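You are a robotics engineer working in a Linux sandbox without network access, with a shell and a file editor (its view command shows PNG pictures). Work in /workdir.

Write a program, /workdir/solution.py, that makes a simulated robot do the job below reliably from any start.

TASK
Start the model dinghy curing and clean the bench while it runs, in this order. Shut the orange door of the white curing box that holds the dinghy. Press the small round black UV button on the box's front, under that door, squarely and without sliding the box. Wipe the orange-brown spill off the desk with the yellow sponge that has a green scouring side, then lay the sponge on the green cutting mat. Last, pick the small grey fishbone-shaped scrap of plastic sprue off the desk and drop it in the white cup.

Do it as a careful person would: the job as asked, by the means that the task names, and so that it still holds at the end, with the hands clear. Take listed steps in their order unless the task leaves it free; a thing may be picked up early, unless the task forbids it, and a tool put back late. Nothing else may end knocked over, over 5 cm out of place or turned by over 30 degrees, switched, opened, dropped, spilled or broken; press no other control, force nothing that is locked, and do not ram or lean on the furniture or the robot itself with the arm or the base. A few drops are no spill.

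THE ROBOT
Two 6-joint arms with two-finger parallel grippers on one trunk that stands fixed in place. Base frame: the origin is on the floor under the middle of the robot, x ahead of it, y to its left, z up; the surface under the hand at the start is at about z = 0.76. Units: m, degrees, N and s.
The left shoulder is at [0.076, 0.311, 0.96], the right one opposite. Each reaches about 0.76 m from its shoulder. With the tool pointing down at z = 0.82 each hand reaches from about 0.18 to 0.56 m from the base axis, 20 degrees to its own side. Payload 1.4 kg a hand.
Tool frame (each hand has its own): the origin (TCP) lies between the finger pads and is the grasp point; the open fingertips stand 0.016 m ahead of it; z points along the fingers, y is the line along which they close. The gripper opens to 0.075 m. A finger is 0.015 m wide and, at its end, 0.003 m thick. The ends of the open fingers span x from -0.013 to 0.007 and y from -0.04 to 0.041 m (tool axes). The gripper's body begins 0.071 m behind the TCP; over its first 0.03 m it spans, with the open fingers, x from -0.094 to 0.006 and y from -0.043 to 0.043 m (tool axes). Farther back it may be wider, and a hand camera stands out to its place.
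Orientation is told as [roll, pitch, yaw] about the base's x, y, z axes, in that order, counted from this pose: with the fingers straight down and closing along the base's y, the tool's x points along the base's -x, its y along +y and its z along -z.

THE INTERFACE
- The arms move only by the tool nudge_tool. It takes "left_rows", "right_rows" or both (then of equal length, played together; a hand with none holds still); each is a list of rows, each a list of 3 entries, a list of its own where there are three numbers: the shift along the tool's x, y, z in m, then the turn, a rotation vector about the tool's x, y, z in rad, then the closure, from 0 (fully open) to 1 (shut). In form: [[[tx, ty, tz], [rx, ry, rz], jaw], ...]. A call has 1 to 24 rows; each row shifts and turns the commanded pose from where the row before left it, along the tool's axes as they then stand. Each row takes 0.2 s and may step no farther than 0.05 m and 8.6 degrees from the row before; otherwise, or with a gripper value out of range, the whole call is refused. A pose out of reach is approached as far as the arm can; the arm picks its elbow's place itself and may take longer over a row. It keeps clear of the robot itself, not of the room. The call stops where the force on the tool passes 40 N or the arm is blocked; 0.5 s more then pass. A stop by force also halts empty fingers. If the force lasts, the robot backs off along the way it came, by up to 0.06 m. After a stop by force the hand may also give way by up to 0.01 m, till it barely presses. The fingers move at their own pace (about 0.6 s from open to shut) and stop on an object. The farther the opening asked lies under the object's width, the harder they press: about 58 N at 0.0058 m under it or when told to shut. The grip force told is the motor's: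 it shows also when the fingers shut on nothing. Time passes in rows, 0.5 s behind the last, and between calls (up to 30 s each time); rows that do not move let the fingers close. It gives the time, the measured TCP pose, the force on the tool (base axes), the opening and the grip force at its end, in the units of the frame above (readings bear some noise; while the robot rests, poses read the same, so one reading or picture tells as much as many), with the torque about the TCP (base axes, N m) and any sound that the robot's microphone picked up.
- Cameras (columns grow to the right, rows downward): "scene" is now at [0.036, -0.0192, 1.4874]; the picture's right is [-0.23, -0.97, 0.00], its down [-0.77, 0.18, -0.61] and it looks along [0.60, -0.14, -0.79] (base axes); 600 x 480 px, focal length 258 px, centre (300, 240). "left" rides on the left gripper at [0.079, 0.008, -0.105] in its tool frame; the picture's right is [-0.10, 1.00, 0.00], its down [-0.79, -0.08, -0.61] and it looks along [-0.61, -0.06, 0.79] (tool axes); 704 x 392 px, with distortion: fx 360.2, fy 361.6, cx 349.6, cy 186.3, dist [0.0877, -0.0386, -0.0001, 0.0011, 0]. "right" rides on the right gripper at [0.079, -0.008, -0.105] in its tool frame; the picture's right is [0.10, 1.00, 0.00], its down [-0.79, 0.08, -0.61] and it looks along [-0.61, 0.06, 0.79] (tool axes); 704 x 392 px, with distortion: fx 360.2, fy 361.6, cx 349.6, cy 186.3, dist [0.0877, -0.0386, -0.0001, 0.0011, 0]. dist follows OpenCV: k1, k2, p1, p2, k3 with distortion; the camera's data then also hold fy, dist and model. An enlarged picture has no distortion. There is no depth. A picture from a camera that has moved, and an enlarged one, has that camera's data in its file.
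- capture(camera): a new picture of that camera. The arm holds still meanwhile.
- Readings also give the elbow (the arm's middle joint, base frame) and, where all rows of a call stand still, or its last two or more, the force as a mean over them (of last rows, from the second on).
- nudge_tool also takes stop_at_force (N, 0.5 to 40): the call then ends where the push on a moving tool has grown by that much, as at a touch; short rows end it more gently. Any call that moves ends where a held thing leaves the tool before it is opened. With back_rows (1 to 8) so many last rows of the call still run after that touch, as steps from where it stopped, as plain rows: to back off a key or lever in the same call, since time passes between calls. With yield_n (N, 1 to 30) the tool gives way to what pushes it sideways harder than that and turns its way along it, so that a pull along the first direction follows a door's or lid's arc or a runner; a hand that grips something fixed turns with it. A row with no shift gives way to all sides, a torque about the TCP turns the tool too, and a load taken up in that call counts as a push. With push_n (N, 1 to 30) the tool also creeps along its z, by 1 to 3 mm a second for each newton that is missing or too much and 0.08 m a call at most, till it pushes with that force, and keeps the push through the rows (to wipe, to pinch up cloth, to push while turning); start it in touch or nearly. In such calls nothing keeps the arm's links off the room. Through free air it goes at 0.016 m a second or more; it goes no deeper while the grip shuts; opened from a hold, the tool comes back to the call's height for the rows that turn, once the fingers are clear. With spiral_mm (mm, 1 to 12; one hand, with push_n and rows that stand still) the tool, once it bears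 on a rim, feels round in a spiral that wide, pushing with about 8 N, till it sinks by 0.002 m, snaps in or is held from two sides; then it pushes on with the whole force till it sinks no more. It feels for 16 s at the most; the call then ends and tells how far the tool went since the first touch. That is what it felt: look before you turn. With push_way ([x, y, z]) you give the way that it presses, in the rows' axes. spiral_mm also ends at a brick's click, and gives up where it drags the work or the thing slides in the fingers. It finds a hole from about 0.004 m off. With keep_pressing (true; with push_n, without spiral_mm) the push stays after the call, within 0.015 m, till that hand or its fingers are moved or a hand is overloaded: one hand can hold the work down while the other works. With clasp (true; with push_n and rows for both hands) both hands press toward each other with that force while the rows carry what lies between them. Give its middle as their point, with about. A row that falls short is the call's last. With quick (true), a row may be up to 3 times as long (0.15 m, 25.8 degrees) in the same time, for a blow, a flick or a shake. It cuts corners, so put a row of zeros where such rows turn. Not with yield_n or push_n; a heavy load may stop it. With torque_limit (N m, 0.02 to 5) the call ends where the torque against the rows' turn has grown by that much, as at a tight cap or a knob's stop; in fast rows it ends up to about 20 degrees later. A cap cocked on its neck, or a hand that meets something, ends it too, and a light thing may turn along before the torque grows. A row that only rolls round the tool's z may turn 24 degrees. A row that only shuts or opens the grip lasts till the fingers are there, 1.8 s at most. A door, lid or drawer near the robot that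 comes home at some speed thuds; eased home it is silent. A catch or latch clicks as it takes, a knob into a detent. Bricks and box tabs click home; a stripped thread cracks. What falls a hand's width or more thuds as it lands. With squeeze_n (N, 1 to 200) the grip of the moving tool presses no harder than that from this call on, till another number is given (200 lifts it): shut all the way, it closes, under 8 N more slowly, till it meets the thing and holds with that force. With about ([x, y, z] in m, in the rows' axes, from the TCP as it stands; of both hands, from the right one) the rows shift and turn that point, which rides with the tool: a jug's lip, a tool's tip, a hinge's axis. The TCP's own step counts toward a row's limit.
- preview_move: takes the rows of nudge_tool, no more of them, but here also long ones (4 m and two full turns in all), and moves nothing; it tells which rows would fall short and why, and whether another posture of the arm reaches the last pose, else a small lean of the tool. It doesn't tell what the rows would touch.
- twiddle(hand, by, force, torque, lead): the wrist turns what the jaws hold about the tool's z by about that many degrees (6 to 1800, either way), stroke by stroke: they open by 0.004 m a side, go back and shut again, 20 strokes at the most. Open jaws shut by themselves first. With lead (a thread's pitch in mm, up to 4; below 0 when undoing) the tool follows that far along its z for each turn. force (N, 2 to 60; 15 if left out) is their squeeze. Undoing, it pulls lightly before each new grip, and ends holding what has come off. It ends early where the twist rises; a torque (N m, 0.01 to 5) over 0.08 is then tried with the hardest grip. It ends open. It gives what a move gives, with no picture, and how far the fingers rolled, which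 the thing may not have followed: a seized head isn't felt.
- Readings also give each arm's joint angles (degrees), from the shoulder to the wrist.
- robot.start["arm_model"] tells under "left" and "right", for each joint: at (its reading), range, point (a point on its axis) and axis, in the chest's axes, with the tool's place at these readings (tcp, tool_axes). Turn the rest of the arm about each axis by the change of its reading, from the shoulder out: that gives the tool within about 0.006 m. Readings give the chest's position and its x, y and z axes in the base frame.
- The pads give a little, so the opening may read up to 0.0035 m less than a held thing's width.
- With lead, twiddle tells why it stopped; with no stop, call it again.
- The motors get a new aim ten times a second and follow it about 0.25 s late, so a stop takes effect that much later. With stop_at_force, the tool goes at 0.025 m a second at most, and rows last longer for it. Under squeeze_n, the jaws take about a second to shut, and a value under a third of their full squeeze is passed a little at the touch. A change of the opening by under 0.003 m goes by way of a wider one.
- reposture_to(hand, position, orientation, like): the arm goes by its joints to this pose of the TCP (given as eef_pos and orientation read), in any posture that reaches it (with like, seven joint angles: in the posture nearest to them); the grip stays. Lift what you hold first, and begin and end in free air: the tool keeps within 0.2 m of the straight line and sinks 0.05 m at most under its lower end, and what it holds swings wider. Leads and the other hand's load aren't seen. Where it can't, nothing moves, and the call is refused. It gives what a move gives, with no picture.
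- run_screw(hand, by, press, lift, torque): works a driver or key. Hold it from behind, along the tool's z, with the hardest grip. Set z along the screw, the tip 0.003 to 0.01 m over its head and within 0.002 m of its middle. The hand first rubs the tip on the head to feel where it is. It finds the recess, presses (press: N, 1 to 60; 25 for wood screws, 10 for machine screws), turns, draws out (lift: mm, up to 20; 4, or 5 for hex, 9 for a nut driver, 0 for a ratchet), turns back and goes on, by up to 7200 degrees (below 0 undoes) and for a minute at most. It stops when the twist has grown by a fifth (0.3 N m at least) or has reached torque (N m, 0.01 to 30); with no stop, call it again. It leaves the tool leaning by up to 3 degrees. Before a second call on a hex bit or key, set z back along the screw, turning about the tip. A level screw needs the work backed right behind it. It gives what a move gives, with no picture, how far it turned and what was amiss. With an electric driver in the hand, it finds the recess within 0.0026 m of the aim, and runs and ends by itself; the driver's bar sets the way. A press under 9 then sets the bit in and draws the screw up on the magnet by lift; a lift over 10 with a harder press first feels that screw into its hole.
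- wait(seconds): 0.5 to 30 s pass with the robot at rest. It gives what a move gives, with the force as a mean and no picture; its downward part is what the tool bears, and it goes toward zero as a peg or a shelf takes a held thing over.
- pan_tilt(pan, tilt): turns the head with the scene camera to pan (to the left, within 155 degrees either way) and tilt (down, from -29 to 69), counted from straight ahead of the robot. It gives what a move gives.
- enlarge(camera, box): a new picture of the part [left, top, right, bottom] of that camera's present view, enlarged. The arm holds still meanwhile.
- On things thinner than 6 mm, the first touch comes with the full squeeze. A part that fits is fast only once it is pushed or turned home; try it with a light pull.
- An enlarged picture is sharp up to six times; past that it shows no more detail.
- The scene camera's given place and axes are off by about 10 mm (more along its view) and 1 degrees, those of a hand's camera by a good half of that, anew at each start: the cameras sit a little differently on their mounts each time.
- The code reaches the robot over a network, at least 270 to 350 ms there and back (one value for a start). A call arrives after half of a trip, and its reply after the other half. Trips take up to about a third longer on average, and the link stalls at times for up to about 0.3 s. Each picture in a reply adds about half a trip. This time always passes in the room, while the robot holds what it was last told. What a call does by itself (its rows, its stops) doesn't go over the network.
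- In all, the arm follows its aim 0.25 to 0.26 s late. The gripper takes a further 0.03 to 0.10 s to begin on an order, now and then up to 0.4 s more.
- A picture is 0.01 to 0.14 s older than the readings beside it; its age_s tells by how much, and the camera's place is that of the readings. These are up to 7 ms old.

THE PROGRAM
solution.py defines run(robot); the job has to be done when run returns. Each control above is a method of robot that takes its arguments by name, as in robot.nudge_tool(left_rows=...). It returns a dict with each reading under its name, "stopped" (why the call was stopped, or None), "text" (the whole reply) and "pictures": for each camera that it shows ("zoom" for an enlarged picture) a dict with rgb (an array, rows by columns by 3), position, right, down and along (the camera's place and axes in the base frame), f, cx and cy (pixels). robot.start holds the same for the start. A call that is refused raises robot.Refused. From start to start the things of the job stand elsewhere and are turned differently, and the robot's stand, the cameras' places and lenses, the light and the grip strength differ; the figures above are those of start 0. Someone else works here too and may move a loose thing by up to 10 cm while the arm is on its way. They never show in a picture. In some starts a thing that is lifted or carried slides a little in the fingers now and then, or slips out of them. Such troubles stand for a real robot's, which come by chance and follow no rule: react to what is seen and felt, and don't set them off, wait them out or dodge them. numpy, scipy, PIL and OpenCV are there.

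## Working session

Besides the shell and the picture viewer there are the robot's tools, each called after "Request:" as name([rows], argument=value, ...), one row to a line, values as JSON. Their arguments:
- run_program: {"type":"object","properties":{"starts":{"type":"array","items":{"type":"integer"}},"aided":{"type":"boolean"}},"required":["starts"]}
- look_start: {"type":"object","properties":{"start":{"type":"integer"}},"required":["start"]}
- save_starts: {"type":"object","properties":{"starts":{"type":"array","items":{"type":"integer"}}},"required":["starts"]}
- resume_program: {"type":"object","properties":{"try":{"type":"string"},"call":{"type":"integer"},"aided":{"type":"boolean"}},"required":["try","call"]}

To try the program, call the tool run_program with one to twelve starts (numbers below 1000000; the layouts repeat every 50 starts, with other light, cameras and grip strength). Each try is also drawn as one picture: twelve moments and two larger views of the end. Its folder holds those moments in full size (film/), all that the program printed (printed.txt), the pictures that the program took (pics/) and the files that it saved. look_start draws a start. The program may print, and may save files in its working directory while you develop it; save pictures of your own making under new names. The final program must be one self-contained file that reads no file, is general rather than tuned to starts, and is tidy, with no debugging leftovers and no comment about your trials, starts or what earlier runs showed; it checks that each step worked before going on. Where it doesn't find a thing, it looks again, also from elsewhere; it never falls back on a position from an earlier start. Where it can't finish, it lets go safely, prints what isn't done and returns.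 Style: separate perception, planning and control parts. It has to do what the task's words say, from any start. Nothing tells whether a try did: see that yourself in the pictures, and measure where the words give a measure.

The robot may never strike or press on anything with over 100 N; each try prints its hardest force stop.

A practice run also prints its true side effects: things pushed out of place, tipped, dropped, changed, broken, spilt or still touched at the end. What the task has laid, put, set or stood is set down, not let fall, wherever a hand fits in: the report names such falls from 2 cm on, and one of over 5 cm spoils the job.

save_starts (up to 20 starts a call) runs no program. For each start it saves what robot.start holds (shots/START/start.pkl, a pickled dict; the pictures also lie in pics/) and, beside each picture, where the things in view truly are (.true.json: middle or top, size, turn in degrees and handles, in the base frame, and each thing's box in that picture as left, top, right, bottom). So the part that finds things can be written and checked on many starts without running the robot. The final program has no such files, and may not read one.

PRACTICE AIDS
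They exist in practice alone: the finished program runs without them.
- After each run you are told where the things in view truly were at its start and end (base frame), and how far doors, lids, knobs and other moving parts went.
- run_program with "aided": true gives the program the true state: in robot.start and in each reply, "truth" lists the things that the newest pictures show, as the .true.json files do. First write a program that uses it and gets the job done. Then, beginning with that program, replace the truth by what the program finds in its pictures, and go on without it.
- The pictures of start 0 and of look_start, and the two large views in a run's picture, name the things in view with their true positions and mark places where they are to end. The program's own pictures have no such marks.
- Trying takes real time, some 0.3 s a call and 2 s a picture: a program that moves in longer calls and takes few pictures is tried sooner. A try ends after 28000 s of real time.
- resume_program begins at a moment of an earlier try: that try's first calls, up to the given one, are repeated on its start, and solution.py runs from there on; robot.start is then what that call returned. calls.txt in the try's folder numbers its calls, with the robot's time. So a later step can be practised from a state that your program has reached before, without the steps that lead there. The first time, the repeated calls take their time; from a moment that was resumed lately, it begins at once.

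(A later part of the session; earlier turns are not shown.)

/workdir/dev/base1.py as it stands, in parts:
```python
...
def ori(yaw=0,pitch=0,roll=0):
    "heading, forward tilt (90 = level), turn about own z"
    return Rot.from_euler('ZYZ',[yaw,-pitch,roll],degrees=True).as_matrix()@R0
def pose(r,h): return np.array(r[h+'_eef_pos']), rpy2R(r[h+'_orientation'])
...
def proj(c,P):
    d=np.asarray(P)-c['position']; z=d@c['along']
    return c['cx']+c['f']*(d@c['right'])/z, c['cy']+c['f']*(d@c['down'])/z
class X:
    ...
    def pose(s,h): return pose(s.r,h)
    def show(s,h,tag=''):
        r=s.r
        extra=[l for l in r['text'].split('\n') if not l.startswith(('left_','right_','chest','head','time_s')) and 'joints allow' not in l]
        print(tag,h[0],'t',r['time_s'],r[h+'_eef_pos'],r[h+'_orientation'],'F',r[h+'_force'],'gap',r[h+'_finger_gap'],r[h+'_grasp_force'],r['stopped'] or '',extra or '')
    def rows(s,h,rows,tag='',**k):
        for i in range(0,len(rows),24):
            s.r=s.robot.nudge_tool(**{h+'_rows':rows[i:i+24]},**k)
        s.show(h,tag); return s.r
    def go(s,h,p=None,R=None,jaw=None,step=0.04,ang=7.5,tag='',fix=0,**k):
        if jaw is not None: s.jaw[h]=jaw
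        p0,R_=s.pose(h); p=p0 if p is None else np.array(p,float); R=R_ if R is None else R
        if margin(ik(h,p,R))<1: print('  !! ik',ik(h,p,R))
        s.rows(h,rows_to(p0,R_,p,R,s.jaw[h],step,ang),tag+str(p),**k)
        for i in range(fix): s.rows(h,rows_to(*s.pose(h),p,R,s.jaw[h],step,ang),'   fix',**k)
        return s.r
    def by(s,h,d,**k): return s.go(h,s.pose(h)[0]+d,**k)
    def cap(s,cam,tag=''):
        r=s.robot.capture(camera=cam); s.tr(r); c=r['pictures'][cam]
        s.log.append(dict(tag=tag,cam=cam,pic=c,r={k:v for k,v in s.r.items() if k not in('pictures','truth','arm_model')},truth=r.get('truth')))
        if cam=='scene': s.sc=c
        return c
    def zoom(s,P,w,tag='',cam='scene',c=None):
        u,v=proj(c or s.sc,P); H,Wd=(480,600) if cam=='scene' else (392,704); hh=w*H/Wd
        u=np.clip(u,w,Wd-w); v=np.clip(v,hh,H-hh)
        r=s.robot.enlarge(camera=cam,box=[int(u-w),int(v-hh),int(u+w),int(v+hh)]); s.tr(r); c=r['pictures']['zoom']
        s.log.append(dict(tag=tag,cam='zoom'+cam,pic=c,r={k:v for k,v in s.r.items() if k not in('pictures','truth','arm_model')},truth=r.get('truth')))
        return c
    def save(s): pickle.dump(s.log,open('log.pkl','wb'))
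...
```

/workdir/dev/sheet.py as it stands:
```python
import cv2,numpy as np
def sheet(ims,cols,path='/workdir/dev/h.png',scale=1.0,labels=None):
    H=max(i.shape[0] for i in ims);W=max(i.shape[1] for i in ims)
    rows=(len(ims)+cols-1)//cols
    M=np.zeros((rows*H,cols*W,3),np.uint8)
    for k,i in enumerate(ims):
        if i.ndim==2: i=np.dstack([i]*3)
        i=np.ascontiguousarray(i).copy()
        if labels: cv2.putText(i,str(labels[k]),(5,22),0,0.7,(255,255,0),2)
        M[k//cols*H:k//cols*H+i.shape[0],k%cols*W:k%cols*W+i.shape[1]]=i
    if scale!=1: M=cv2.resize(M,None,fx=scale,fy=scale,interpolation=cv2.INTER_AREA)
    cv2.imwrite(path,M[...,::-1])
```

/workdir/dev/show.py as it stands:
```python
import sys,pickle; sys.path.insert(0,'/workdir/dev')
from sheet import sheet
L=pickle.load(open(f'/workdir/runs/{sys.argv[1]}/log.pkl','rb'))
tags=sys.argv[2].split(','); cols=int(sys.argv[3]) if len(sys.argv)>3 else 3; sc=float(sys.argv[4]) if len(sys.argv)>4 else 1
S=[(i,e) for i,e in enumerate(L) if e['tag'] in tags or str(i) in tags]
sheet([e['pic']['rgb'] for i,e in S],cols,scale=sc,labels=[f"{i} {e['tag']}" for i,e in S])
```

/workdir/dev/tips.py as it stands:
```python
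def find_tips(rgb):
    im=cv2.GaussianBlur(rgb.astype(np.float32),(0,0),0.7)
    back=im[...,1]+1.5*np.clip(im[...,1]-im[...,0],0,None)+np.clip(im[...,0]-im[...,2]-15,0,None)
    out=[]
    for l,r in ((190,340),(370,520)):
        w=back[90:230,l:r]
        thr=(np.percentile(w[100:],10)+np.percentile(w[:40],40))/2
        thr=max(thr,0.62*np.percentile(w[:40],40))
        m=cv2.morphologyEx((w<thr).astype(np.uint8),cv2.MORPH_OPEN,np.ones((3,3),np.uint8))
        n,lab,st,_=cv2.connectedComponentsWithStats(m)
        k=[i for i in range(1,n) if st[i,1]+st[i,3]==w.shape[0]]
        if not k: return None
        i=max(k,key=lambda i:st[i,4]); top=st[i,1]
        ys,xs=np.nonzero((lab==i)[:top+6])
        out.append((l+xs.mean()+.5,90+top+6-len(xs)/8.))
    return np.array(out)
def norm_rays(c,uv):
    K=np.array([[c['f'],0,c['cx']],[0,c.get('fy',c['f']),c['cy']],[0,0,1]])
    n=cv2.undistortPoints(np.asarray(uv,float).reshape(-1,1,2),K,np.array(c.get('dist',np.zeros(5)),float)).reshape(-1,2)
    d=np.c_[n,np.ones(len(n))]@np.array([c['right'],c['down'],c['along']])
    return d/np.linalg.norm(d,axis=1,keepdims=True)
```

View /workdir/dev/h.png

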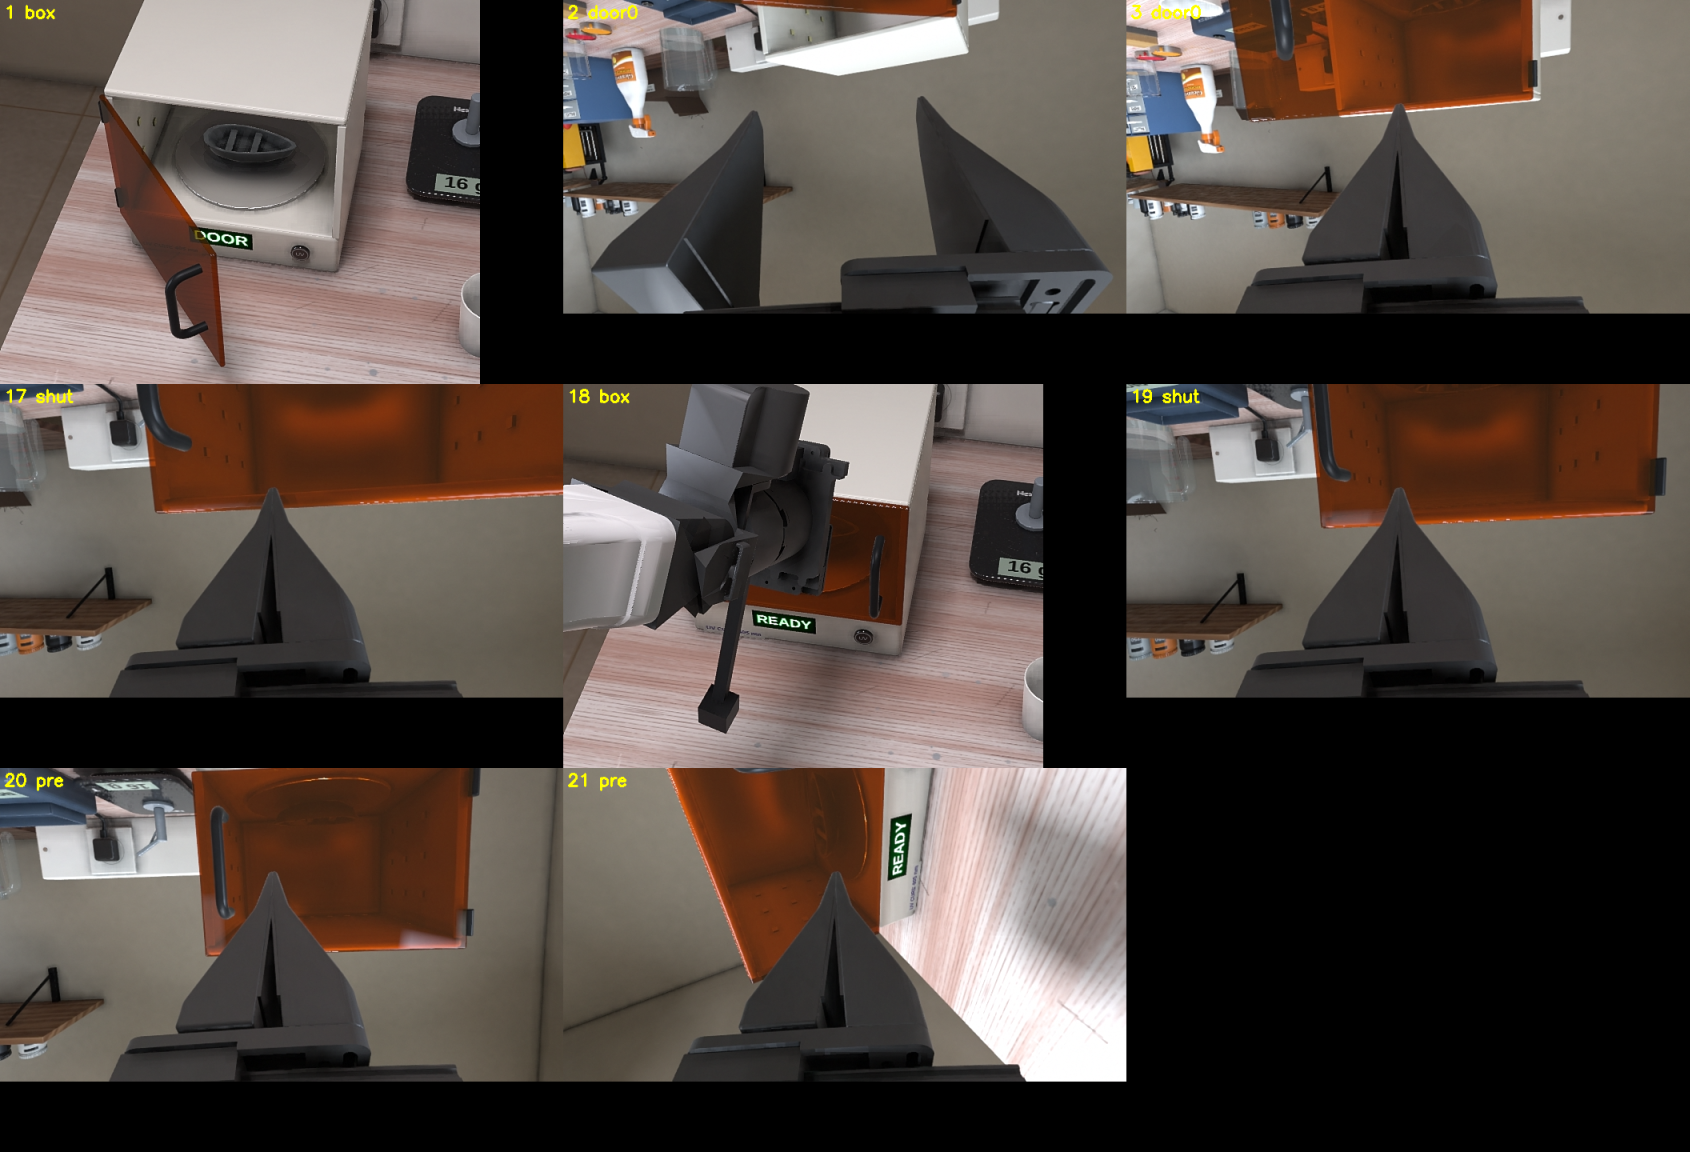

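```bash
cd /workdir; cat > dev/e5.py <<'E'
TIP=np.array([.005,0,.016])
def run(robot):
    x=X(robot); h='left'; x.jaw[h]=1
    B=np.array([0.646,0.105,0.787]); x.cap('scene')
    R=ori(0,68,90); x.go(h,B+[-0.05,0.0,0.01]-R@TIP,R,fix=1); c=x.cap(h,'pre')
    # mount from the open-finger picture of the earlier try
    tips=np.array([[237.5,139.5],[447,121]])
    p,Rr=x.pose(h); rays=norm_rays(c,tips)@Rr; o=Rr.T@(c['position']-p)
    k=np.linalg.lstsq(np.c_[-rays[0],rays[1]],np.array([0,0.079,0]),rcond=None)[0]
    dm=np.array([.0055,0,.0148])-(o+(k[0]*rays[0]+k[1]*rays[1])/2); print('mount',dm)
    def button(c):
        p,Rr=x.pose(h); o=c['position']+Rr@dm
        u,v=proj(dict(c,position=o),B)
        g=cv2.cvtColor(c['rgb'],cv2.COLOR_RGB2GRAY); m=(c['rgb'].max(-1)<85).astype(np.uint8)
        m=cv2.morphologyEx(m,cv2.MORPH_CLOSE,np.ones((5,5)))
        n,l,st,ce=cv2.connectedComponentsWithStats(m)
        i=min([i for i in range(1,n) if 150<st[i,4]<2500],key=lambda i:np.hypot(*(ce[i]-[u,v])))
        d=norm_rays(c,[ce[i]+.5])[0]; P=o+d*(B[0]-o[0])/d[0]; print('button',ce[i],st[i],P); return P
    B=button(c)
    x.go(h,B+[-0.025,0,0]-R@TIP,R,fix=1); B=button(x.cap(h,'pre'))
    x.go(h,B+[-0.008,0,0]-R@TIP,R,fix=1); x.cap(h,'pre'); x.zoom(B,50,'box')
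    for i in range(16):
        d=R.T@np.array([0.002,0,0])
        x.rows(h,[[list(d),[0,0,0],1]],str(i)); 
        x.cap(h,'press'); print('    ',x.T['curing box start button']['now'],x.T['curing box start button']['centre'],x.T['curing box door']['pivot'],x.T['curing box door']['now'])
    x.by(h,[-0.05,0,0]); x.cap(h,'pre'); x.by(h,[-0.1,0.1,0.1]); x.zoom(B,50,'box')
    x.r=robot.wait(seconds=30); x.show(h); x.zoom(B,50,'box')
    x.save()
E
cat dev/base1.py dev/tips.py dev/e5.py > solution.py; tail -3 runs/007_start37/calls.txt
```

```text
40 38.4 s capture
41 41.6 s nudge_tool
42 41.9 s capture
```

Request:
resume_program(try="007_start37", call=41, aided=true)

```text
start 37: the program ran to its end; ended at 110 s after 49 calls; force stops 0; side effects: sponge was laid on the spill, not wiped over it; picture: runs/008_start37/film.png
truly, at the start (base frame, m): curing box door middle [0.566, 0.204, 0.881], turned to 50.0 degrees (shut 0.0, open 110.0); curing box start button middle [0.648, 0.105, 0.787], slid to -0.0 (shut 0.0, open 0.002); sponge middle [0.359, 0.029, 0.776]; work mat top [0.45, -0.23, 0.763], turned -90.0 degrees; scrap sprue middle [0.382, 0.218, 0.762], turned -156.0 degrees; mixing cup middle [0.6, -0.07, 0.79], turned 34.0 degrees; work mat middle [0.45, -0.23, 0.761], turned -90.0 degrees
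truly, at the end (base frame, m): curing box door middle [0.65, 0.163, 0.881], turned to 0.1 degrees (shut 0.0, open 110.0); curing box start button middle [0.654, 0.102, 0.787], slid to -0.0 (shut 0.0, open 0.002); sponge middle [0.359, 0.029, 0.776]; work mat top [0.45, -0.23, 0.763], turned -90.0 degrees; scrap sprue middle [0.382, 0.218, 0.762], turned -156.0 degrees; mixing cup middle [0.6, -0.07, 0.79], turned 34.0 degrees; curing box middle [0.744, 0.169, 0.855], turned -89.0 degrees; parts scale tare button middle [0.772, -0.079, 0.779], slid to -0.0 (shut 0.0, open 0.002); parts scale middle [0.83, -0.04, 0.769], turned -90.0 degrees; resin crane middle [0.848, -0.049, 0.813], turned -90.0 degrees; spare rudder middle [0.4, -0.83, 0.762], turned -90.0 degrees; work mat middle [0.45, -0.23, 0.761], turned -90.0 degrees
truly, parts that move: curing box door turns from 0 (shut) to 110 (open) degrees: 50 at the start, -0 to 50 on the way, 0.1 at the end; curing box start button slides from 0 (shut) to 2 (open) mm: -0 at the start, -0 to 1.5 on the way, -0 at the end; parts scale tare button slides from 0 (shut) to 2 (open) mm: -0 at the start, -0 to -0 on the way, -0 at the end
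105, 0.787] [0.647, 0.271, 0.86] 0.0
2 l t 54.6 [0.6286, 0.1035, 0.7728] [-68.0, -0.1, 90.1] F [-2.6, 1.1, 2.9] gap 0.0001 36.0  
     -0.0 [0.648, 0.105, 0.787] [0.647, 0.271, 0.86] 0.0
3 l t 56.1 [0.6309, 0.1031, 0.7725] [-68.0, -0.1, 90.1] F [-4.0, 0.9, 2.7] gap 0.0001 35.7  
     -0.0 [0.648, 0.105, 0.787] [0.647, 0.271, 0.86] 0.0
4 l t 57.6 [0.6334, 0.103, 0.7722] [-68.0, -0.1, 90.2] F [-3.6, 1.0, 2.3] gap 0.0001 36.3  
     -0.0 [0.648, 0.105, 0.787] [0.647, 0.271, 0.86] 0.0
5 l t 59.1 [0.6357, 0.1023, 0.7724] [-68.0, -0.1, 90.1] F [-2.5, -0.7, 2.2] gap 0.0001 36.2  
     -0.0 [0.648, 0.105, 0.787] [0.647, 0.271, 0.86] 0.0
6 l t 60.6 [0.637, 0.1026, 0.7716] [-68.0, -0.1, 90.1] F [-4.6, 0.0, 2.0] gap 0.0001 35.3  
     -0.0 [0.648, 0.105, 0.787] [0.647, 0.271, 0.86] 0.0
7 l t 62.1 [0.6396, 0.1031, 0.7718] [-68.0, -0.1, 90.1] F [-4.6, 1.3, 1.8] gap 0.0001 35.9  
     -0.0 [0.648, 0.105, 0.787] [0.647, 0.271, 0.86] 0.0
8 l t 63.6 [0.6415, 0.1031, 0.7723] [-68.0, -0.1, 90.2] F [-2.9, -0.3, 3.1] gap 0.0001 36.0  
     -0.0 [0.648, 0.105, 0.787] [0.647, 0.271, 0.86] 0.0
9 l t 65.1 [0.6427, 0.1029, 0.7722] [-68.0, -0.1, 90.2] F [-7.1, 1.2, 4.5] gap 0.0001 36.1  
     0.0004 [0.648, 0.105, 0.787] [0.647, 0.271, 0.86] 0.0
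10 l t 66.6 [0.6443, 0.1028, 0.7724] [-68.0, -0.2, 90.1] F [-5.7, 0.3, 3.9] gap 0.0001 36.1  ['heard: click']
     0.0015 [0.649, 0.105, 0.787] [0.647, 0.271, 0.86] 0.0
11 l t 68.1 [0.6448, 0.1028, 0.7725] [-68.0, -0.1, 90.1] F [-11.2, 2.8, 4.4] gap 0.0001 35.7  
     0.0015 [0.65, 0.105, 0.787] [0.647, 0.271, 0.86] 0.0
12 l t 69.6 [0.6463, 0.1019, 0.7716] [-68.0, -0.2, 90.0] F [-12.2, 3.1, 6.5] gap 0.0001 35.5  
     0.0015 [0.651, 0.104, 0.787] [0.647, 0.27, 0.86] 0.0
13 l t 71.1 [0.6477, 0.1014, 0.7716] [-68.0, -0.2, 89.9] F [-12.2, 2.7, 5.7] gap 0.0001 36.0  
     0.0015 [0.652, 0.104, 0.787] [0.647, 0.269, 0.86] 0.0
14 l t 72.7 [0.6485, 0.1007, 0.7717] [-67.8, -0.2, 89.8] F [-11.3, 3.2, 5.2] gap 0.0001 35.9  
     0.0015 [0.653, 0.103, 0.787] [0.648, 0.269, 0.86] 0.0
15 l t 74.2 [0.6504, 0.0999, 0.7711] [-67.8, -0.2, 89.6] F [-12.7, 2.8, 5.5] gap 0.0001 36.2  
     0.0015 [0.655, 0.102, 0.787] [0.648, 0.268, 0.86] 0.1
[0.6004 0.0999 0.7711] l t 75.9 [0.6054, 0.1066, 0.7582] [-66.3, -1.0, 89.9] F [1.5, -0.4, -0.8] gap 0.0001 36.0  
[0.5054 0.2066 0.8582] l t 78.2 [0.5068, 0.2033, 0.8653] [-67.8, -0.4, 90.2] F [2.4, -1.1, -3.9] gap 0.0001 36.1  
 l t 109.6 [0.5059, 0.2045, 0.8646] [-67.7, -0.4, 90.2] F [0.7, -1.0, -2.4] gap 0.0001 35.5
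```

```bash
cd /workdir; head -16 runs/008_start37/printed.txt | cut -c1-170; python3 dev/show.py 008_start37 pre,box,13,16 3 0.8
```

```text
[0.5812 0.11   0.803 ] l t 43.5 [0.5805, 0.1116, 0.8113] [-68.3, 0.8, 90.2] F [-2.7, 1.3, 4.3] gap 0.0001 36.3  
   fix l t 44.5 [0.5825, 0.1106, 0.8038] [-68.3, 0.1, 89.9] F [-2.9, 1.0, 2.7] gap 0.0001 36.3  
mount [-0.0076  0.0003 -0.0018]
button [363.6676  60.1494] [ 346   42   35   38 1044] [0.646  0.0997 0.7665]
[0.6062 0.1047 0.7725] l t 46.0 [0.6068, 0.103, 0.7748] [-68.5, 0.0, 90.0] F [-4.6, 1.8, 4.0] gap 0.0001 35.8  
   fix l t 47.1 [0.6059, 0.1037, 0.7713] [-68.2, -0.1, 90.0] F [-3.7, 0.3, 3.1] gap 0.0001 36.0  
button [315.4259 106.8736] [ 296   87   38   41 1242] [0.646  0.0987 0.7673]
[0.6232 0.1037 0.7733] l t 48.6 [0.6245, 0.1031, 0.7764] [-68.5, 0.4, 90.1] F [-5.3, 0.7, 4.5] gap 0.0001 35.8  
   fix l t 49.6 [0.6234, 0.104, 0.7734] [-68.0, -0.1, 90.1] F [-3.4, 0.2, 2.3] gap 0.0001 36.0  
0 l t 51.6 [0.6251, 0.1038, 0.7729] [-68.0, -0.1, 90.1] F [-3.8, 0.6, 2.7] gap 0.0001 35.8  
     -0.0 [0.648, 0.105, 0.787] [0.647, 0.271, 0.86] 0.0
1 l t 53.1 [0.6271, 0.1039, 0.7729] [-68.0, -0.1, 90.1] F [-4.0, 0.2, 2.8] gap 0.0001 36.0  
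     -0.0 [0.648, 0.105, 0.787] [0.647, 0.271, 0.86] 0.0
2 l t 54.6 [0.6286, 0.1035, 0.7728] [-68.0, -0.1, 90.1] F [-2.6, 1.1, 2.9] gap 0.0001 36.0  
     -0.0 [0.648, 0.105, 0.787] [0.647, 0.271, 0.86] 0.0
3 l t 56.1 [0.6309, 0.1031, 0.7725] [-68.0, -0.1, 90.1] F [-4.0, 0.9, 2.7] gap 0.0001 35.7  
```

View /workdir/dev/h.png

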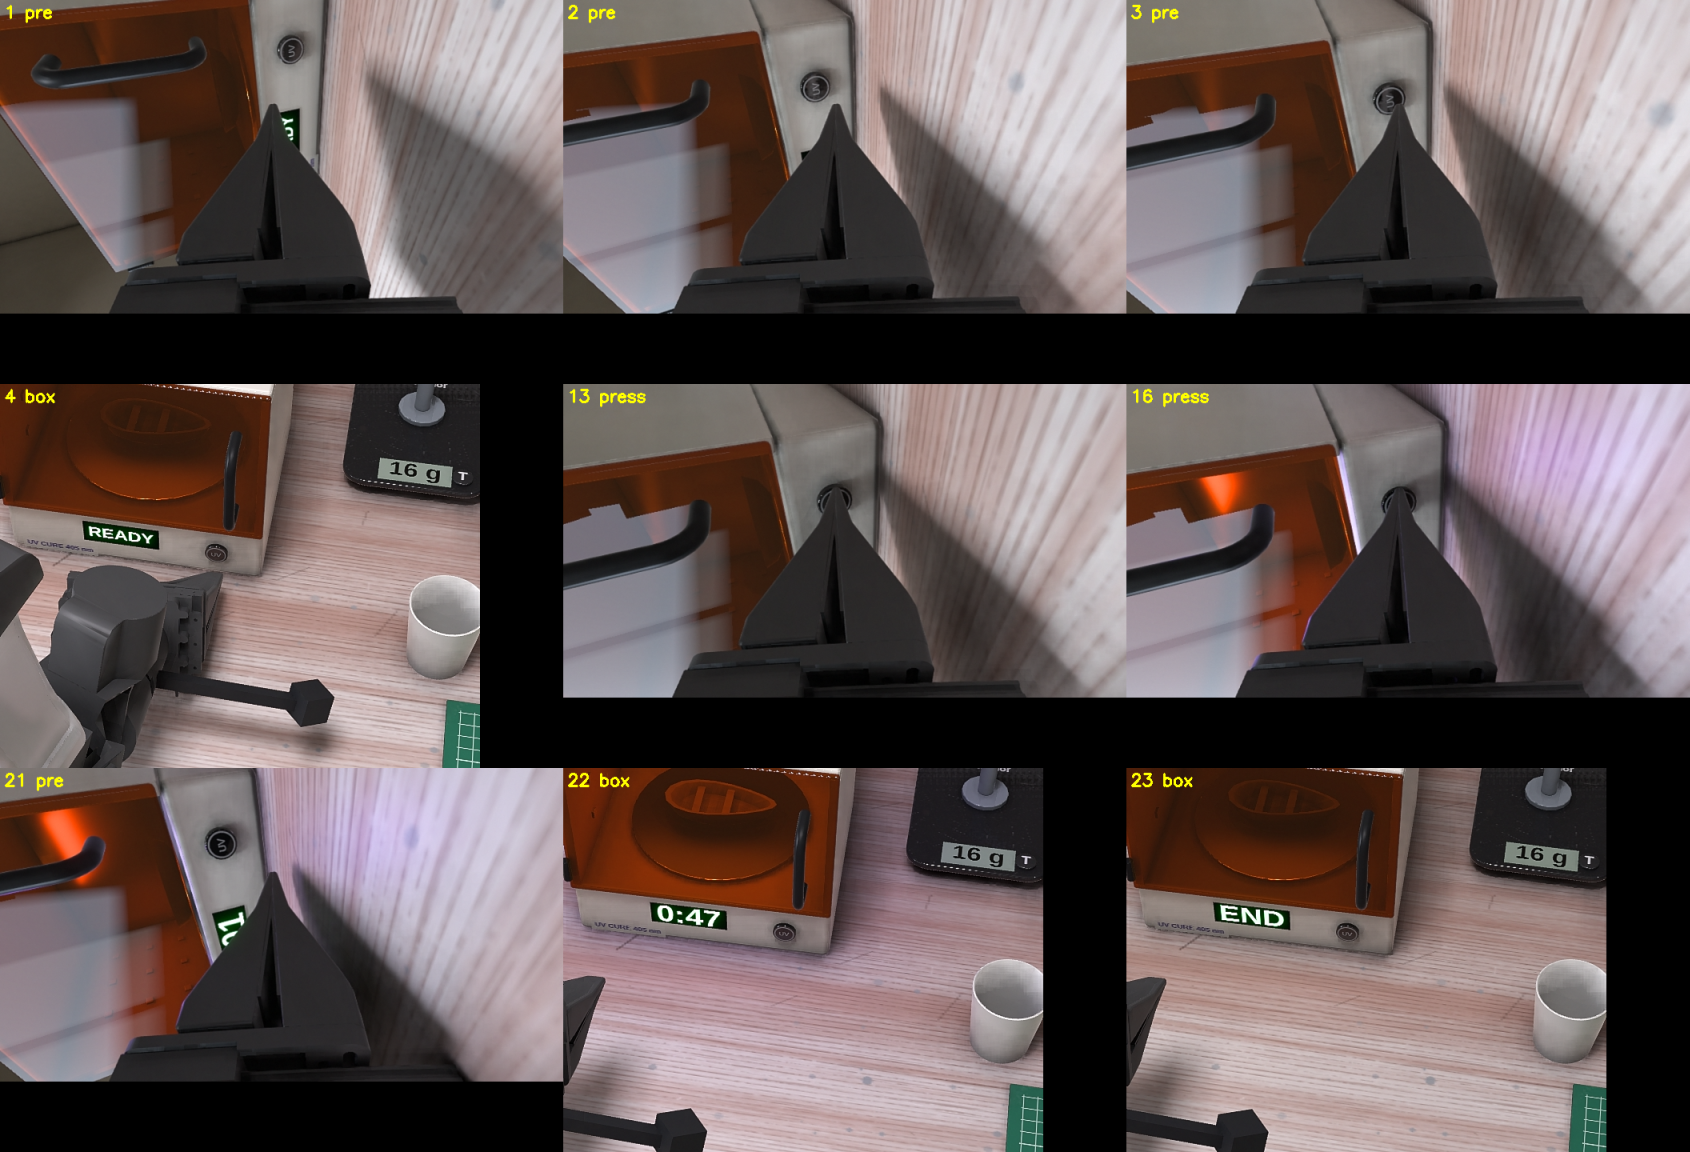

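```bash
mkdir -p /workdir/src; cd /workdir; cat > src/a_head.py <<'E'
"""Start the curing box and clean the bench.

The head camera maps the desk, each arm is calibrated on the cutting mat, and
every grasp or press is aimed once more through the camera of its own hand.

Parts: geometry, perception, planning, control, and the job that uses them.
Units are metres, degrees and newtons. Poses are 4 x 4 matrices in the base frame.
"""
import itertools
from dataclasses import dataclass, field

import cv2
import numpy as np
from scipy.ndimage import map_coordinates
from scipy.optimize import least_squares, minimize
from scipy.spatial.transform import Rotation

# =============================================================================
# Geometry
# =============================================================================

UP = np.array([0.0, 0.0, 1.0])
DESK_Z = 0.76

# Sizes of the things. Each has its own frame on the desk, with z up.
MAT_SIZE = np.array([0.22, 0.30, 0.003])
SPONGE_SIZE = np.array([0.09, 0.06, 0.031])
SPRUE_LENGTH = 0.06
CUP_RADIUS, CUP_FOOT_RADIUS, CUP_HEIGHT = 0.027, 0.020, 0.06
# The box's frame is under the middle of its front, with x pointing into it.
BOX_SIZE = np.array([0.18, 0.20, 0.19])
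BUTTON = np.array([-0.004, -0.065, 0.027])
HINGE = np.array([-0.003, 0.101, 0.0])
DOOR_WIDTH, DOOR_BOTTOM = 0.20, 0.052

# The point between the ends of the fingers, in the tool frame.
FINGERTIP = np.array([0.004, 0.0, 0.016])
FULL_OPENING = 0.075
TOOL_DOWN = np.diag([-1.0, 1.0, -1.0])


class Trouble(Exception):
    """A step of the job could not be done."""


def rotation(axes, angles):
    return Rotation.from_euler(axes, angles, degrees=True).as_matrix()


def rigid(turn, place):
    """Poses from rotation matrices and positions (both may be stacked)."""
    turn, place = np.asarray(turn), np.asarray(place)
    pose = np.zeros(np.broadcast_shapes(turn.shape[:-2], place.shape[:-1]) + (4, 4))
    pose[..., :3, :3], pose[..., :3, 3], pose[..., 3, 3] = turn, place, 1.0
    return pose


def on_desk(x, y, yaw=0.0, z=DESK_Z):
    return rigid(rotation("z", yaw), [x, y, z])


def apply(pose, points):
    return np.asarray(points) @ pose[:3, :3].T + pose[:3, 3]


def shifted(pose, shift):
    return rigid(pose[..., :3, :3], pose[..., :3, 3] + shift)


def yaw_of(pose):
    return np.degrees(np.arctan2(pose[1, 0], pose[0, 0]))


def direction(heading):
    return np.array([np.cos(np.radians(heading)), np.sin(np.radians(heading)), 0.0])


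def apart(first, second):
    """Distance along the desk between two poses."""
    return np.linalg.norm(first[:2, 3] - second[:2, 3])


def tool_pose(point, heading, tilt, roll=0.0, tool_point=(0.0, 0.0, 0.0)):
    """Pose with tool_point at point, the fingers leaning by tilt from straight down toward heading."""
    turn = rotation("ZYZ", [heading, -tilt, roll]) @ TOOL_DOWN
    return rigid(turn, point - turn @ np.asarray(tool_point))


def between(start, end, step=0.02, turn_step=4.0):
    """Poses along the straight way from start (left out) to end."""
    turn = Rotation.from_matrix(start[:3, :3].T @ end[:3, :3]).as_rotvec(degrees=True)
    shift = end[:3, 3] - start[:3, 3]
    count = int(np.ceil(max(np.linalg.norm(shift) / step, np.linalg.norm(turn) / turn_step, 1.0)))
    part = np.arange(1, count + 1)[:, None] / count
    return rigid(start[:3, :3] @ Rotation.from_rotvec(part * turn, degrees=True).as_matrix(),
                 start[:3, 3] + part * shift)


def door_pose(box, angle):
    """Frame at the hinge: the door runs along -y and its outer face looks along -x."""
    return box @ rigid(rotation("z", -angle), HINGE)


E
cat > src/c_plan.py <<'E'
# =============================================================================
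# Planning
# =============================================================================

class Arm:
    """Kinematics of one arm. Joints: swing, shoulder, elbow, wrist pitch, wrist yaw, roll."""

    LOW = np.array([-140.0, -88.0, 2.0, -88.0, -88.0, -118.0])
    HIGH = np.array([140.0, 118.0, 175.0, 88.0, 88.0, 118.0])
    SHOULDER_OUT, UPPER, WRIST = 0.02, 0.264, 0.074
    FORE, FORE_BEND = np.hypot(0.245, 0.06), np.arctan2(0.06, 0.245)
    WRIST_TO_TOOL = np.array([0.044, 0.0, 0.1663])

    def __init__(self, side, offsets=np.zeros(6), shift=np.zeros(3)):
        """offsets and shift are what the true joints and base differ by from those read."""
        self.side, self.offsets, self.shift = side, offsets, shift
        self.base = np.array([0.06, 0.3 * side, 0.96]) + shift

    def links(self, joints):
        """Tool poses, and the places of elbow, wrist pitch motor and wrist yaw motor."""
        swing, shoulder, elbow, pitch, yaw, roll = np.radians(np.atleast_2d(joints) + self.offsets).T
        out = np.stack([np.cos(swing), np.sin(swing), 0 * swing], -1)

        def along(angle):
            return out * np.sin(angle)[:, None] + UP * np.cos(angle)[:, None]

        lean = shoulder + elbow + pitch - np.pi
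        at_elbow = self.base + self.SHOULDER_OUT * out + self.UPPER * along(shoulder)
        at_pitch = at_elbow + self.FORE * along(shoulder + elbow - self.FORE_BEND)
        at_wrist = at_pitch - self.WRIST * along(lean)
        turn = (Rotation.from_euler("z", swing[:, None])
                * Rotation.from_euler("YXZ", np.c_[lean, yaw, roll])).as_matrix() @ TOOL_DOWN
        tool = rigid(turn, at_wrist + turn @ self.WRIST_TO_TOOL)
        return tool, at_elbow, at_pitch, at_wrist + 0.055 * along(lean + np.pi / 2)

    def pose(self, joints):
        poses = self.links(joints)[0]
        return poses[0] if np.ndim(joints) == 1 else poses

    def joints(self, poses):
        """Joint angles for tool poses; not-a-number where a pose is too far away."""
        stack = np.reshape(poses, (-1, 4, 4))
        wrist = stack[:, :3, 3] - stack[:, :3, :3] @ self.WRIST_TO_TOOL - self.base
        swing = np.arctan2(wrist[:, 1], wrist[:, 0])
        local = Rotation.from_euler("z", -swing[:, None]).as_matrix() @ stack[:, :3, :3] @ TOOL_DOWN
        lean = np.arctan2(local[:, 0, 2], local[:, 2, 2])
        yaw = -np.arcsin(np.clip(local[:, 1, 2], -1, 1))
        roll = np.arctan2(local[:, 1, 0], local[:, 1, 1])
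        out = np.hypot(wrist[:, 0], wrist[:, 1]) - self.SHOULDER_OUT + self.WRIST * np.sin(lean)
        up = wrist[:, 2] + self.WRIST * np.cos(lean)
        span = np.hypot(out, up)
        with np.errstate(invalid="ignore"):
            shoulder = np.arctan2(out, up) - np.arccos(
                (self.UPPER ** 2 + span ** 2 - self.FORE ** 2) / (2 * self.UPPER * span))
        elbow = np.arctan2(out - self.UPPER * np.sin(shoulder), up - self.UPPER * np.cos(shoulder))
        elbow = (elbow + self.FORE_BEND - shoulder) % (2 * np.pi)
        joints = np.degrees(np.c_[swing, shoulder, elbow, lean - shoulder - elbow + np.pi, yaw, roll])
        joints -= self.offsets
        return joints[0] if np.ndim(poses) == 2 else joints

    def slack(self, joints):
        """Degrees left to the nearest joint limit or to a stretched elbow."""
        joints = np.atleast_2d(joints)
        room = np.minimum(joints - self.LOW, self.HIGH - joints).min(-1)
        return np.nan_to_num(np.minimum(room, (joints[:, 2] - 30.0) / 2), nan=-90.0)

    def heading_to(self, point):
        return np.degrees(np.arctan2(point[1] - self.base[1], point[0] - self.base[0]))

    def spheres(self, joints, opening, load=()):
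        """Centres (posture, sphere, 3) and radii of spheres that cover hand, load and forearm."""
        tool, elbow, pitch_motor, yaw_motor = self.links(joints)
        hand = np.array(hand_spheres(opening) + list(load))
        centres = np.einsum("nij,sj->nsi", tool[:, :3, :3], hand[:, :3]) + tool[:, None, :3, 3]
        forearm = [elbow + part * (pitch_motor - elbow) for part in (0.25, 0.5, 0.75, 1.0)]
        return (np.concatenate([centres, np.stack(forearm + [yaw_motor], 1)], 1),
                np.r_[hand[:, 3], [0.045] * 4, 0.04])


FINGER_SPHERES = 6


def hand_spheres(opening):
    """(x, y, z, radius) in the tool frame; the first FINGER_SPHERES are the fingers' ends."""
    finger = [(0.003, 0.002, 0.012, 0.004), (-0.002, 0.003, 0.0, 0.007), (-0.006, 0.005, -0.015, 0.010),
              (-0.010, 0.010, -0.032, 0.014), (-0.016, 0.014, -0.052, 0.018),
              (-0.045, 0.014, -0.066, 0.016), (-0.078, 0.014, -0.068, 0.016)]
    fingers = [(x, side * (opening / 2 + y), z, radius) for x, y, z, radius in finger for side in (-1, 1)]
    plate = [(x, y, -0.084, 0.017) for x in (-0.081, -0.044, -0.007) for y in (-0.031, 0.0, 0.031)]
    barrel = [(-0.044, 0.0, z, 0.034) for z in (-0.115, -0.145, -0.175, -0.205)]
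    camera = [(0.005, 0.0, -0.12, 0.012), (0.03, 0.0, -0.118, 0.012), (0.055, 0.0, -0.116, 0.012),
              (0.087, 0.0, -0.115, 0.024)]
    return fingers + plate + barrel + camera


@dataclass
class Solid:
    """An obstacle: a cuboid between two corners of a frame, or an upright cylinder within them."""
    name: str
    frame: np.ndarray
    low: tuple
    high: tuple
    round: bool = False

    def distance(self, points):
        low, high = np.array(self.low), np.array(self.high)
        local = (points - self.frame[:3, 3]) @ self.frame[:3, :3] - (low + high) / 2
        beyond = np.abs(local) - (high - low) / 2
        if self.round:
            beyond[..., 0] = beyond[..., 1] = np.hypot(local[..., 0], local[..., 1]) - high[0]
            beyond = beyond[..., 1:]
        return np.linalg.norm(np.maximum(beyond, 0), axis=-1) + np.minimum(beyond.max(-1), 0)


@dataclass
class Bench:
    """What is known of the things on the desk."""
    mat: np.ndarray = None
    box: np.ndarray = None
    door_angle: float = 0.0
    cup: np.ndarray = None
    sponge: np.ndarray = None
    sprue: np.ndarray = None
    spill: np.ndarray = field(default_factory=lambda: np.zeros((0, 3)))

    def solids(self, without=()):
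        solids = [Solid("desk", on_desk(0, 0), (-1, -2, -1), (2, 2, 0))]
        if self.box is not None:
            door, (depth, width, height) = door_pose(self.box, self.door_angle), BOX_SIZE
            solids += [Solid("box", self.box, (0, -width / 2, 0), (depth, width / 2, height)),
                       Solid("back row", self.box, (0.06, -2, 0), (1, 0, 0.12)),
                       Solid("door", door, (-0.003, -DOOR_WIDTH, DOOR_BOTTOM), (0.003, 0, height)),
                       Solid("handle", door, (-0.034, -0.186, 0.08), (0, -0.172, 0.16))]
        if self.cup is not None:
            solids.append(cup_solid(self.cup))
        if self.sponge is not None:
            solids.append(Solid("sponge", self.sponge, SPONGE_SIZE * [-0.5, -0.5, 0], SPONGE_SIZE * [0.5, 0.5, 1]))
        return [solid for solid in solids if solid.name not in without]


def cup_solid(cup):
    return Solid("cup", cup, (-CUP_RADIUS, -CUP_RADIUS, 0), (CUP_RADIUS, CUP_RADIUS, CUP_HEIGHT), round=True)


def clearance(arm, joints, solids, opening, load=(), touching=()):
    """Least gap to the solids for each posture. The fingers' ends may meet those named in touching."""
    centres, radii = arm.spheres(np.nan_to_num(joints), opening, load)
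    least = np.full(len(centres), 1.0)
    for solid in solids:
        gaps = solid.distance(centres) - radii
        least = np.minimum(least, gaps[:, FINGER_SPHERES if solid.name in touching else 0:].min(1))
    return np.where(arm.slack(joints) > 1.0, least, -1.0)


def joint_line(start, end, step=3.0):
    count = max(int(np.ceil(np.abs(end - start).max() / step)), 1)
    return start + np.arange(1, count + 1)[:, None] / count * (end - start)


def plan_transit(arm, start, goal, solids, opening, load=(), wanted=0.035):
    """Joint path to a goal pose through free air, by way of raised or drawn-back poses if need be."""
    def detours(joints):
        pose = arm.pose(joints)
        back = -direction(arm.heading_to(pose[:3, 3]))
        found = arm.joints(np.array([shifted(pose, rise * UP + retreat * back)
                                     for rise in (0.0, 0.05, 0.1, 0.16) for retreat in (0.0, 0.07, 0.15)]))
        return [joints] + list(found[1:][arm.slack(found[1:]) > 2.0])

    end = arm.joints(goal)
    if arm.slack(end)[0] < 1.0:
        raise Trouble("a pose is out of reach")
    at_ends = clearance(arm, np.array([start, end]), solids, opening, load)
    best, best_lack = None, np.inf
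    routes = [np.array([start, first, last, end]) for first in detours(start) for last in detours(end)]
    for route in sorted(routes, key=lambda stops: np.abs(np.diff(stops, axis=0)).sum()):
        path = np.vstack([joint_line(a, b) for a, b in zip(route, route[1:]) if np.abs(a - b).max() > 1e-6]
                         or [end])
        tips = arm.pose(path)[:, :3, 3]
        needed = np.minimum.reduce([np.full(len(path), wanted),
                                    at_ends[0] + 0.2 * np.linalg.norm(tips - arm.pose(start)[:3, 3], axis=1),
                                    at_ends[1] + 0.2 * np.linalg.norm(tips - goal[:3, 3], axis=1)])
        lack = (needed - clearance(arm, path, solids, opening, load)).max()
        if lack < best_lack:
            best, best_lack = path, lack
        if lack < 0.003:
            break
    if best_lack > 0.02:
        raise Trouble("no free way for the arm")
    return best


def rest_pose(arm):
    """Beside the robot, out of the head camera's view of the work."""
    return tool_pose(np.array([0.2, 0.5 * arm.side, 1.0]), 40.0 * arm.side, 0.0)


def mat_view_pose(arm, mat, turn):
    """High over the desk, with the mat just beyond the fingertips in the hand camera's picture."""
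    middle = mat[:3, 3]
    poses = np.array([tool_pose(middle, arm.heading_to(middle) + turn, tilt, tool_point=(-0.125, 0.0, 0.29))
                      for tilt in (5.0, 12.0, 19.0, 26.0)])
    return poses[np.argmax(np.minimum(arm.slack(arm.joints(poses)), 8.0))]


E
cat > src/d_ctrl.py <<'E'
# =============================================================================
# Control
# =============================================================================

class Hand:
    """Moves one arm. Poses given to it and told by it are true ones, as far as it is calibrated."""

    MAX_ROWS = 24

    def __init__(self, robot, name):
        self.robot, self.name = robot, name
        self.nominal = self.arm = Arm(1 if name == "left" else -1)
        self.camera_shift = np.zeros(3)
        self.reply, self.jaw = robot.start, 0.0
        self.sounds = []
        self._take_aim_from_reading()

    @property
    def read_pose(self):
        return rigid(rotation("xyz", self.reply[self.name + "_orientation"]) @ TOOL_DOWN,
                     self.reply[self.name + "_eef_pos"])

    @property
    def joints(self):
        return self.nominal.joints(self.read_pose)

    @property
    def pose(self):
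        return self.arm.pose(self.joints)

    @property
    def opening(self):
        return self.reply[self.name + "_finger_gap"]

    @property
    def goal(self):
        """The pose that the hand was last sent to."""
        return self.arm.pose(self.aim)

    def _take_aim_from_reading(self):
        self.aim = self.joints
        self.command = self.aim.copy()

    def _send(self, rows, **options):
        self.reply = self.robot.nudge_tool(**{self.name + "_rows": rows}, **options)
        self.sounds = [line for line in self.reply["text"].splitlines() if line.startswith("heard")]
        return not self.reply["stopped"] and "out of reach" not in self.reply["text"]

    def _command(self, path, **options):
        """Command joint postures, one row each. False if the robot ended a call early."""
        poses = self.nominal.pose(np.vstack([self.command, path]))
        poses = np.concatenate([poses[:1]] + [between(a, b, 0.048, 8.4) for a, b in zip(poses, poses[1:])])
        steps = np.linalg.inv(poses[:-1]) @ poses[1:]
        turns = Rotation.from_matrix(steps[:, :3, :3]).as_rotvec()
        rows = [[shift.tolist(), turn.tolist(), self.jaw] for shift, turn in zip(steps[:, :3, 3], turns)]
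        for first in range(0, len(rows), self.MAX_ROWS):
            if not self._send(rows[first:first + self.MAX_ROWS], **options):
                self._take_aim_from_reading()
                return False
        self.command = path[-1].copy()
        return True

    def follow(self, path, keep_trim=False, **options):
        """Run along joint postures. The trim that settle() found is kept or faded out."""
        if self.arm.slack(path).min() < 0.0:
            raise Trouble("a pose is out of reach")
        fade = np.ones(len(path)) if keep_trim else np.linspace(1, 0, len(path) + 1)[1:]
        commands = path + fade[:, None] * (self.command - self.aim)
        self.aim = path[-1].copy()
        return self._command(np.clip(commands, Arm.LOW + 0.5, Arm.HIGH - 0.5), **options)

    def line(self, *poses, step=0.02, **options):
        """Go straight from pose to pose, by step a row."""
        corners = [self.goal, *poses]
        way = np.concatenate([between(a, b, step, 6.0) for a, b in zip(corners, corners[1:])])
        return self.follow(self.arm.joints(way), **options)

    def travel(self, pose, solids, load=()):
        """Go to a pose through free air."""
        opening = max(self.opening, FULL_OPENING * (1 - self.jaw))
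        path = plan_transit(self.arm, self.aim, pose, solids, opening, load)
        if not self.follow(np.vstack([path[1:-1:2], path[-1]])):
            raise Trouble("the %s arm was stopped on its way" % self.name)

    def settle(self, tolerance=0.002, tries=3):
        """Trim the command until the soft joints have brought the tool to its goal."""
        for _ in range(tries):
            if np.linalg.norm(self.pose[:3, 3] - self.goal[:3, 3]) < tolerance:
                return
            trim = np.clip(self.command - self.joints, -4.0, 4.0)
            self._command(np.clip(self.aim + trim, Arm.LOW + 0.5, Arm.HIGH - 0.5)[None])

    def open_to(self, opening):
        self.jaw = float(np.clip(1 - opening / FULL_OPENING, 0, 1))
        self._send([[[0, 0, 0], [0, 0, 0], self.jaw]] * 2)

    def grip(self, force):
        """Shut the fingers with that force and tell how far apart they stay."""
        self.jaw = 1.0
        self._send([[[0, 0, 0], [0, 0, 0], self.jaw]] * 4, squeeze_n=force)
        return self.opening


E
cat > dev/xlog.py <<'E'
import pickle
np.set_printoptions(precision=4,suppress=True,linewidth=200)
class Rec:
    def __init__(s,robot): s.robot=robot; s.log=[]; s.T={}; s.tr(robot.start)
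    def tr(s,r):
        for t in r.get('truth',[]) or []:
            if 'centre' in t: s.T[t['name']]=t
    def add(s,r,key,tag,hand=None):
        s.tr(r); c=r['pictures'][key]
        s.log.append(dict(tag=tag,pic=c,read=None if hand is None else hand.read_pose,hand=hand and hand.name,gap=hand and hand.opening,T=dict(s.T))); return c
    def cap(s,cam,tag='',hand=None):
        c=s.add(s.robot.capture(camera=cam),cam,tag,hand)
        if cam=='scene': s.sc=c
        return c
    def zoom(s,P,w,tag=''):
        c=s.sc; d=np.asarray(P)-c['position']; z=d@c['along']; u,v=c['cx']+c['f']*(d@c['right'])/z, c['cy']+c['f']*(d@c['down'])/z
        hh=w*.8; u=np.clip(u,w,600-w); v=np.clip(v,hh,480-hh)
        return s.add(s.robot.enlarge(camera='scene',box=[int(u-w),int(v-hh),int(u+w),int(v+hh)]),'zoom',tag)
    def save(s): pickle.dump(s.log,open('log.pkl','wb'))
    def bench(s):
        T=s.T; b=Bench(); f=lambda n,yaw=0:on_desk(*T[n]['centre'][:2],yaw)
        b.mat=f('work mat'); p=T['curing box door']['pivot']; b.box=on_desk(p[0]+.003,p[1]-.101); b.door_angle=T['curing box door']['now']
        b.cup=f('mixing cup'); b.sprue=f('scrap sprue',T['scrap sprue']['yaw'])
        c=np.array(T['sponge']['corners'])[:,:2]; e=max([c[1]-c[0],c[2]-c[1]],key=np.linalg.norm); b.sponge=f('sponge',np.degrees(np.arctan2(e[1],e[0])))
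        return b
def show(h,tag=''):
    r=h.reply; n=h.name
    extra=[l for l in r['text'].split('\n') if not l.startswith(('left_','right_','chest','head','time_s')) and 'joints allow' not in l]
    print(tag,n[0],'t',r['time_s'],'pos',h.pose[:3,3],'err',((h.pose-h.goal)[:3,3]*1e3).round(1),'F',r[n+'_force'],'gap',h.opening,r[n+'_grasp_force'],r['stopped'] or '',extra or '')
E
cat > dev/e6.py <<'E'
def run(robot):
    x=Rec(robot); H={n:Hand(robot,n) for n in ('left','right')}
    b=x.bench()
    for h in H.values(): h.travel(rest_pose(h.arm),b.solids())
    robot.pan_tilt(pan=3,tilt=55); c=x.cap('scene','wide'); k=c['f']/270
    x.zoom(b.mat[:3,3],70*k,'mat'); x.zoom(b.box[:3,3]+[0,0,0.07],55*k,'box')
    x.zoom([0.40,0.2,.76],100*k,'left'); x.zoom([0.45,-0.02,.76],100*k,'mid')
    for n in ('right','left'):
        h=H[n]
        for turn in (-20,20):
            h.travel(mat_view_pose(h.arm,b.mat,turn),b.solids()); x.cap(n,'cal',h)
        if n=='right': h.travel(rest_pose(h.arm),b.solids())
    def hover(thing,z,heads,tilts,tag,back):
        P=np.array([tool_pose(thing[:3,3]+z*UP,a,t,tool_point=(0,0,back)) for t in tilts for a in heads])
        q=h.arm.joints(P); ok=(h.arm.slack(q)>5)&(clearance(h.arm,q,b.solids(),.075)>0.03)
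        if not ok.any(): print('no pose',tag); return
        h.travel(P[ok.argmax()],b.solids()); x.cap('left',tag,h); show(h,tag)
    y=yaw_of(b.sponge); hover(b.sponge,0.03,[y,y+180],[0,10,20,30],'sponge',0.06)
    y=yaw_of(b.sprue); hover(b.sprue,0.0,[y,y+180],[0,10,20,30],'sprue',0.06)
    y=h.arm.heading_to(b.cup[:3,3]); hover(b.cup,0.05,[y,y+30,y+60,y-30],[0,15,30,45,60],'cup',0.07)
    x.save()
E
cat src/a_head.py src/c_plan.py src/d_ctrl.py dev/xlog.py dev/e6.py > solution.py; python3 - <<'E'
exec(open('/workdir/solution.py').read())
import pickle,time
d=pickle.load(open('/workdir/shots/0/start.pkl','rb'))
class R: start=d
for n in ('left','right'):
    h=Hand(R,n); print(h.joints,d[n+'_joint angles'],abs(h.pose-h.read_pose).max())
    for m in ([.4,-.18],[.5,-.28],[.4,-.28],[.5,-.18]):
        for t in (-20,20):
            P=mat_view_pose(h.arm,on_desk(*m),t); print(P[:3,3],h.arm.slack(h.arm.joints(P)),end=' ')
        print()
E
```

```text
[ 34.8853   5.3032  92.057   82.2984   0.4934 -34.6868] [-34.9, 5.3, 0.0, 92.1, 82.3, 90.5, -34.6] 2.220446049250313e-16
[0.3439 0.0251 0.9935] [21.5081] [ 0.2252 -0.059   0.9935] [21.5081] 
[ 0.4292 -0.0512  0.9659] [8.0401] [ 0.2987 -0.1502  0.9659] [8.0401] 
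[ 0.3569 -0.0444  0.9659] [21.338] [ 0.2155 -0.1273  0.9659] [21.338] 
[0.4186 0.0164 0.9935] [10.1639] [ 0.3114 -0.0819  0.9935] [10.1639] 
[ 28.5148  11.7352  84.4767  83.6856   0.3994 -28.4155] [28.6, 11.7, 0.0, 84.5, 83.7, 89.6, 28.4] 5.551115123125783e-17
[ 0.2174 -0.1782  1.0177] [10.2052] [ 0.259  -0.296   1.0177] [10.2052] 
[ 0.3258 -0.2254  1.0177] [13.2261] [ 0.3315 -0.3502  1.0177] [13.2261] 
[ 0.2251 -0.2277  1.0177] [8.6259] [ 0.2324 -0.3524  1.0177] [8.6259] 
[ 0.3181 -0.1649  1.0177] [13.1864] [ 0.3509 -0.2854  1.0177] [13.1864] 
```

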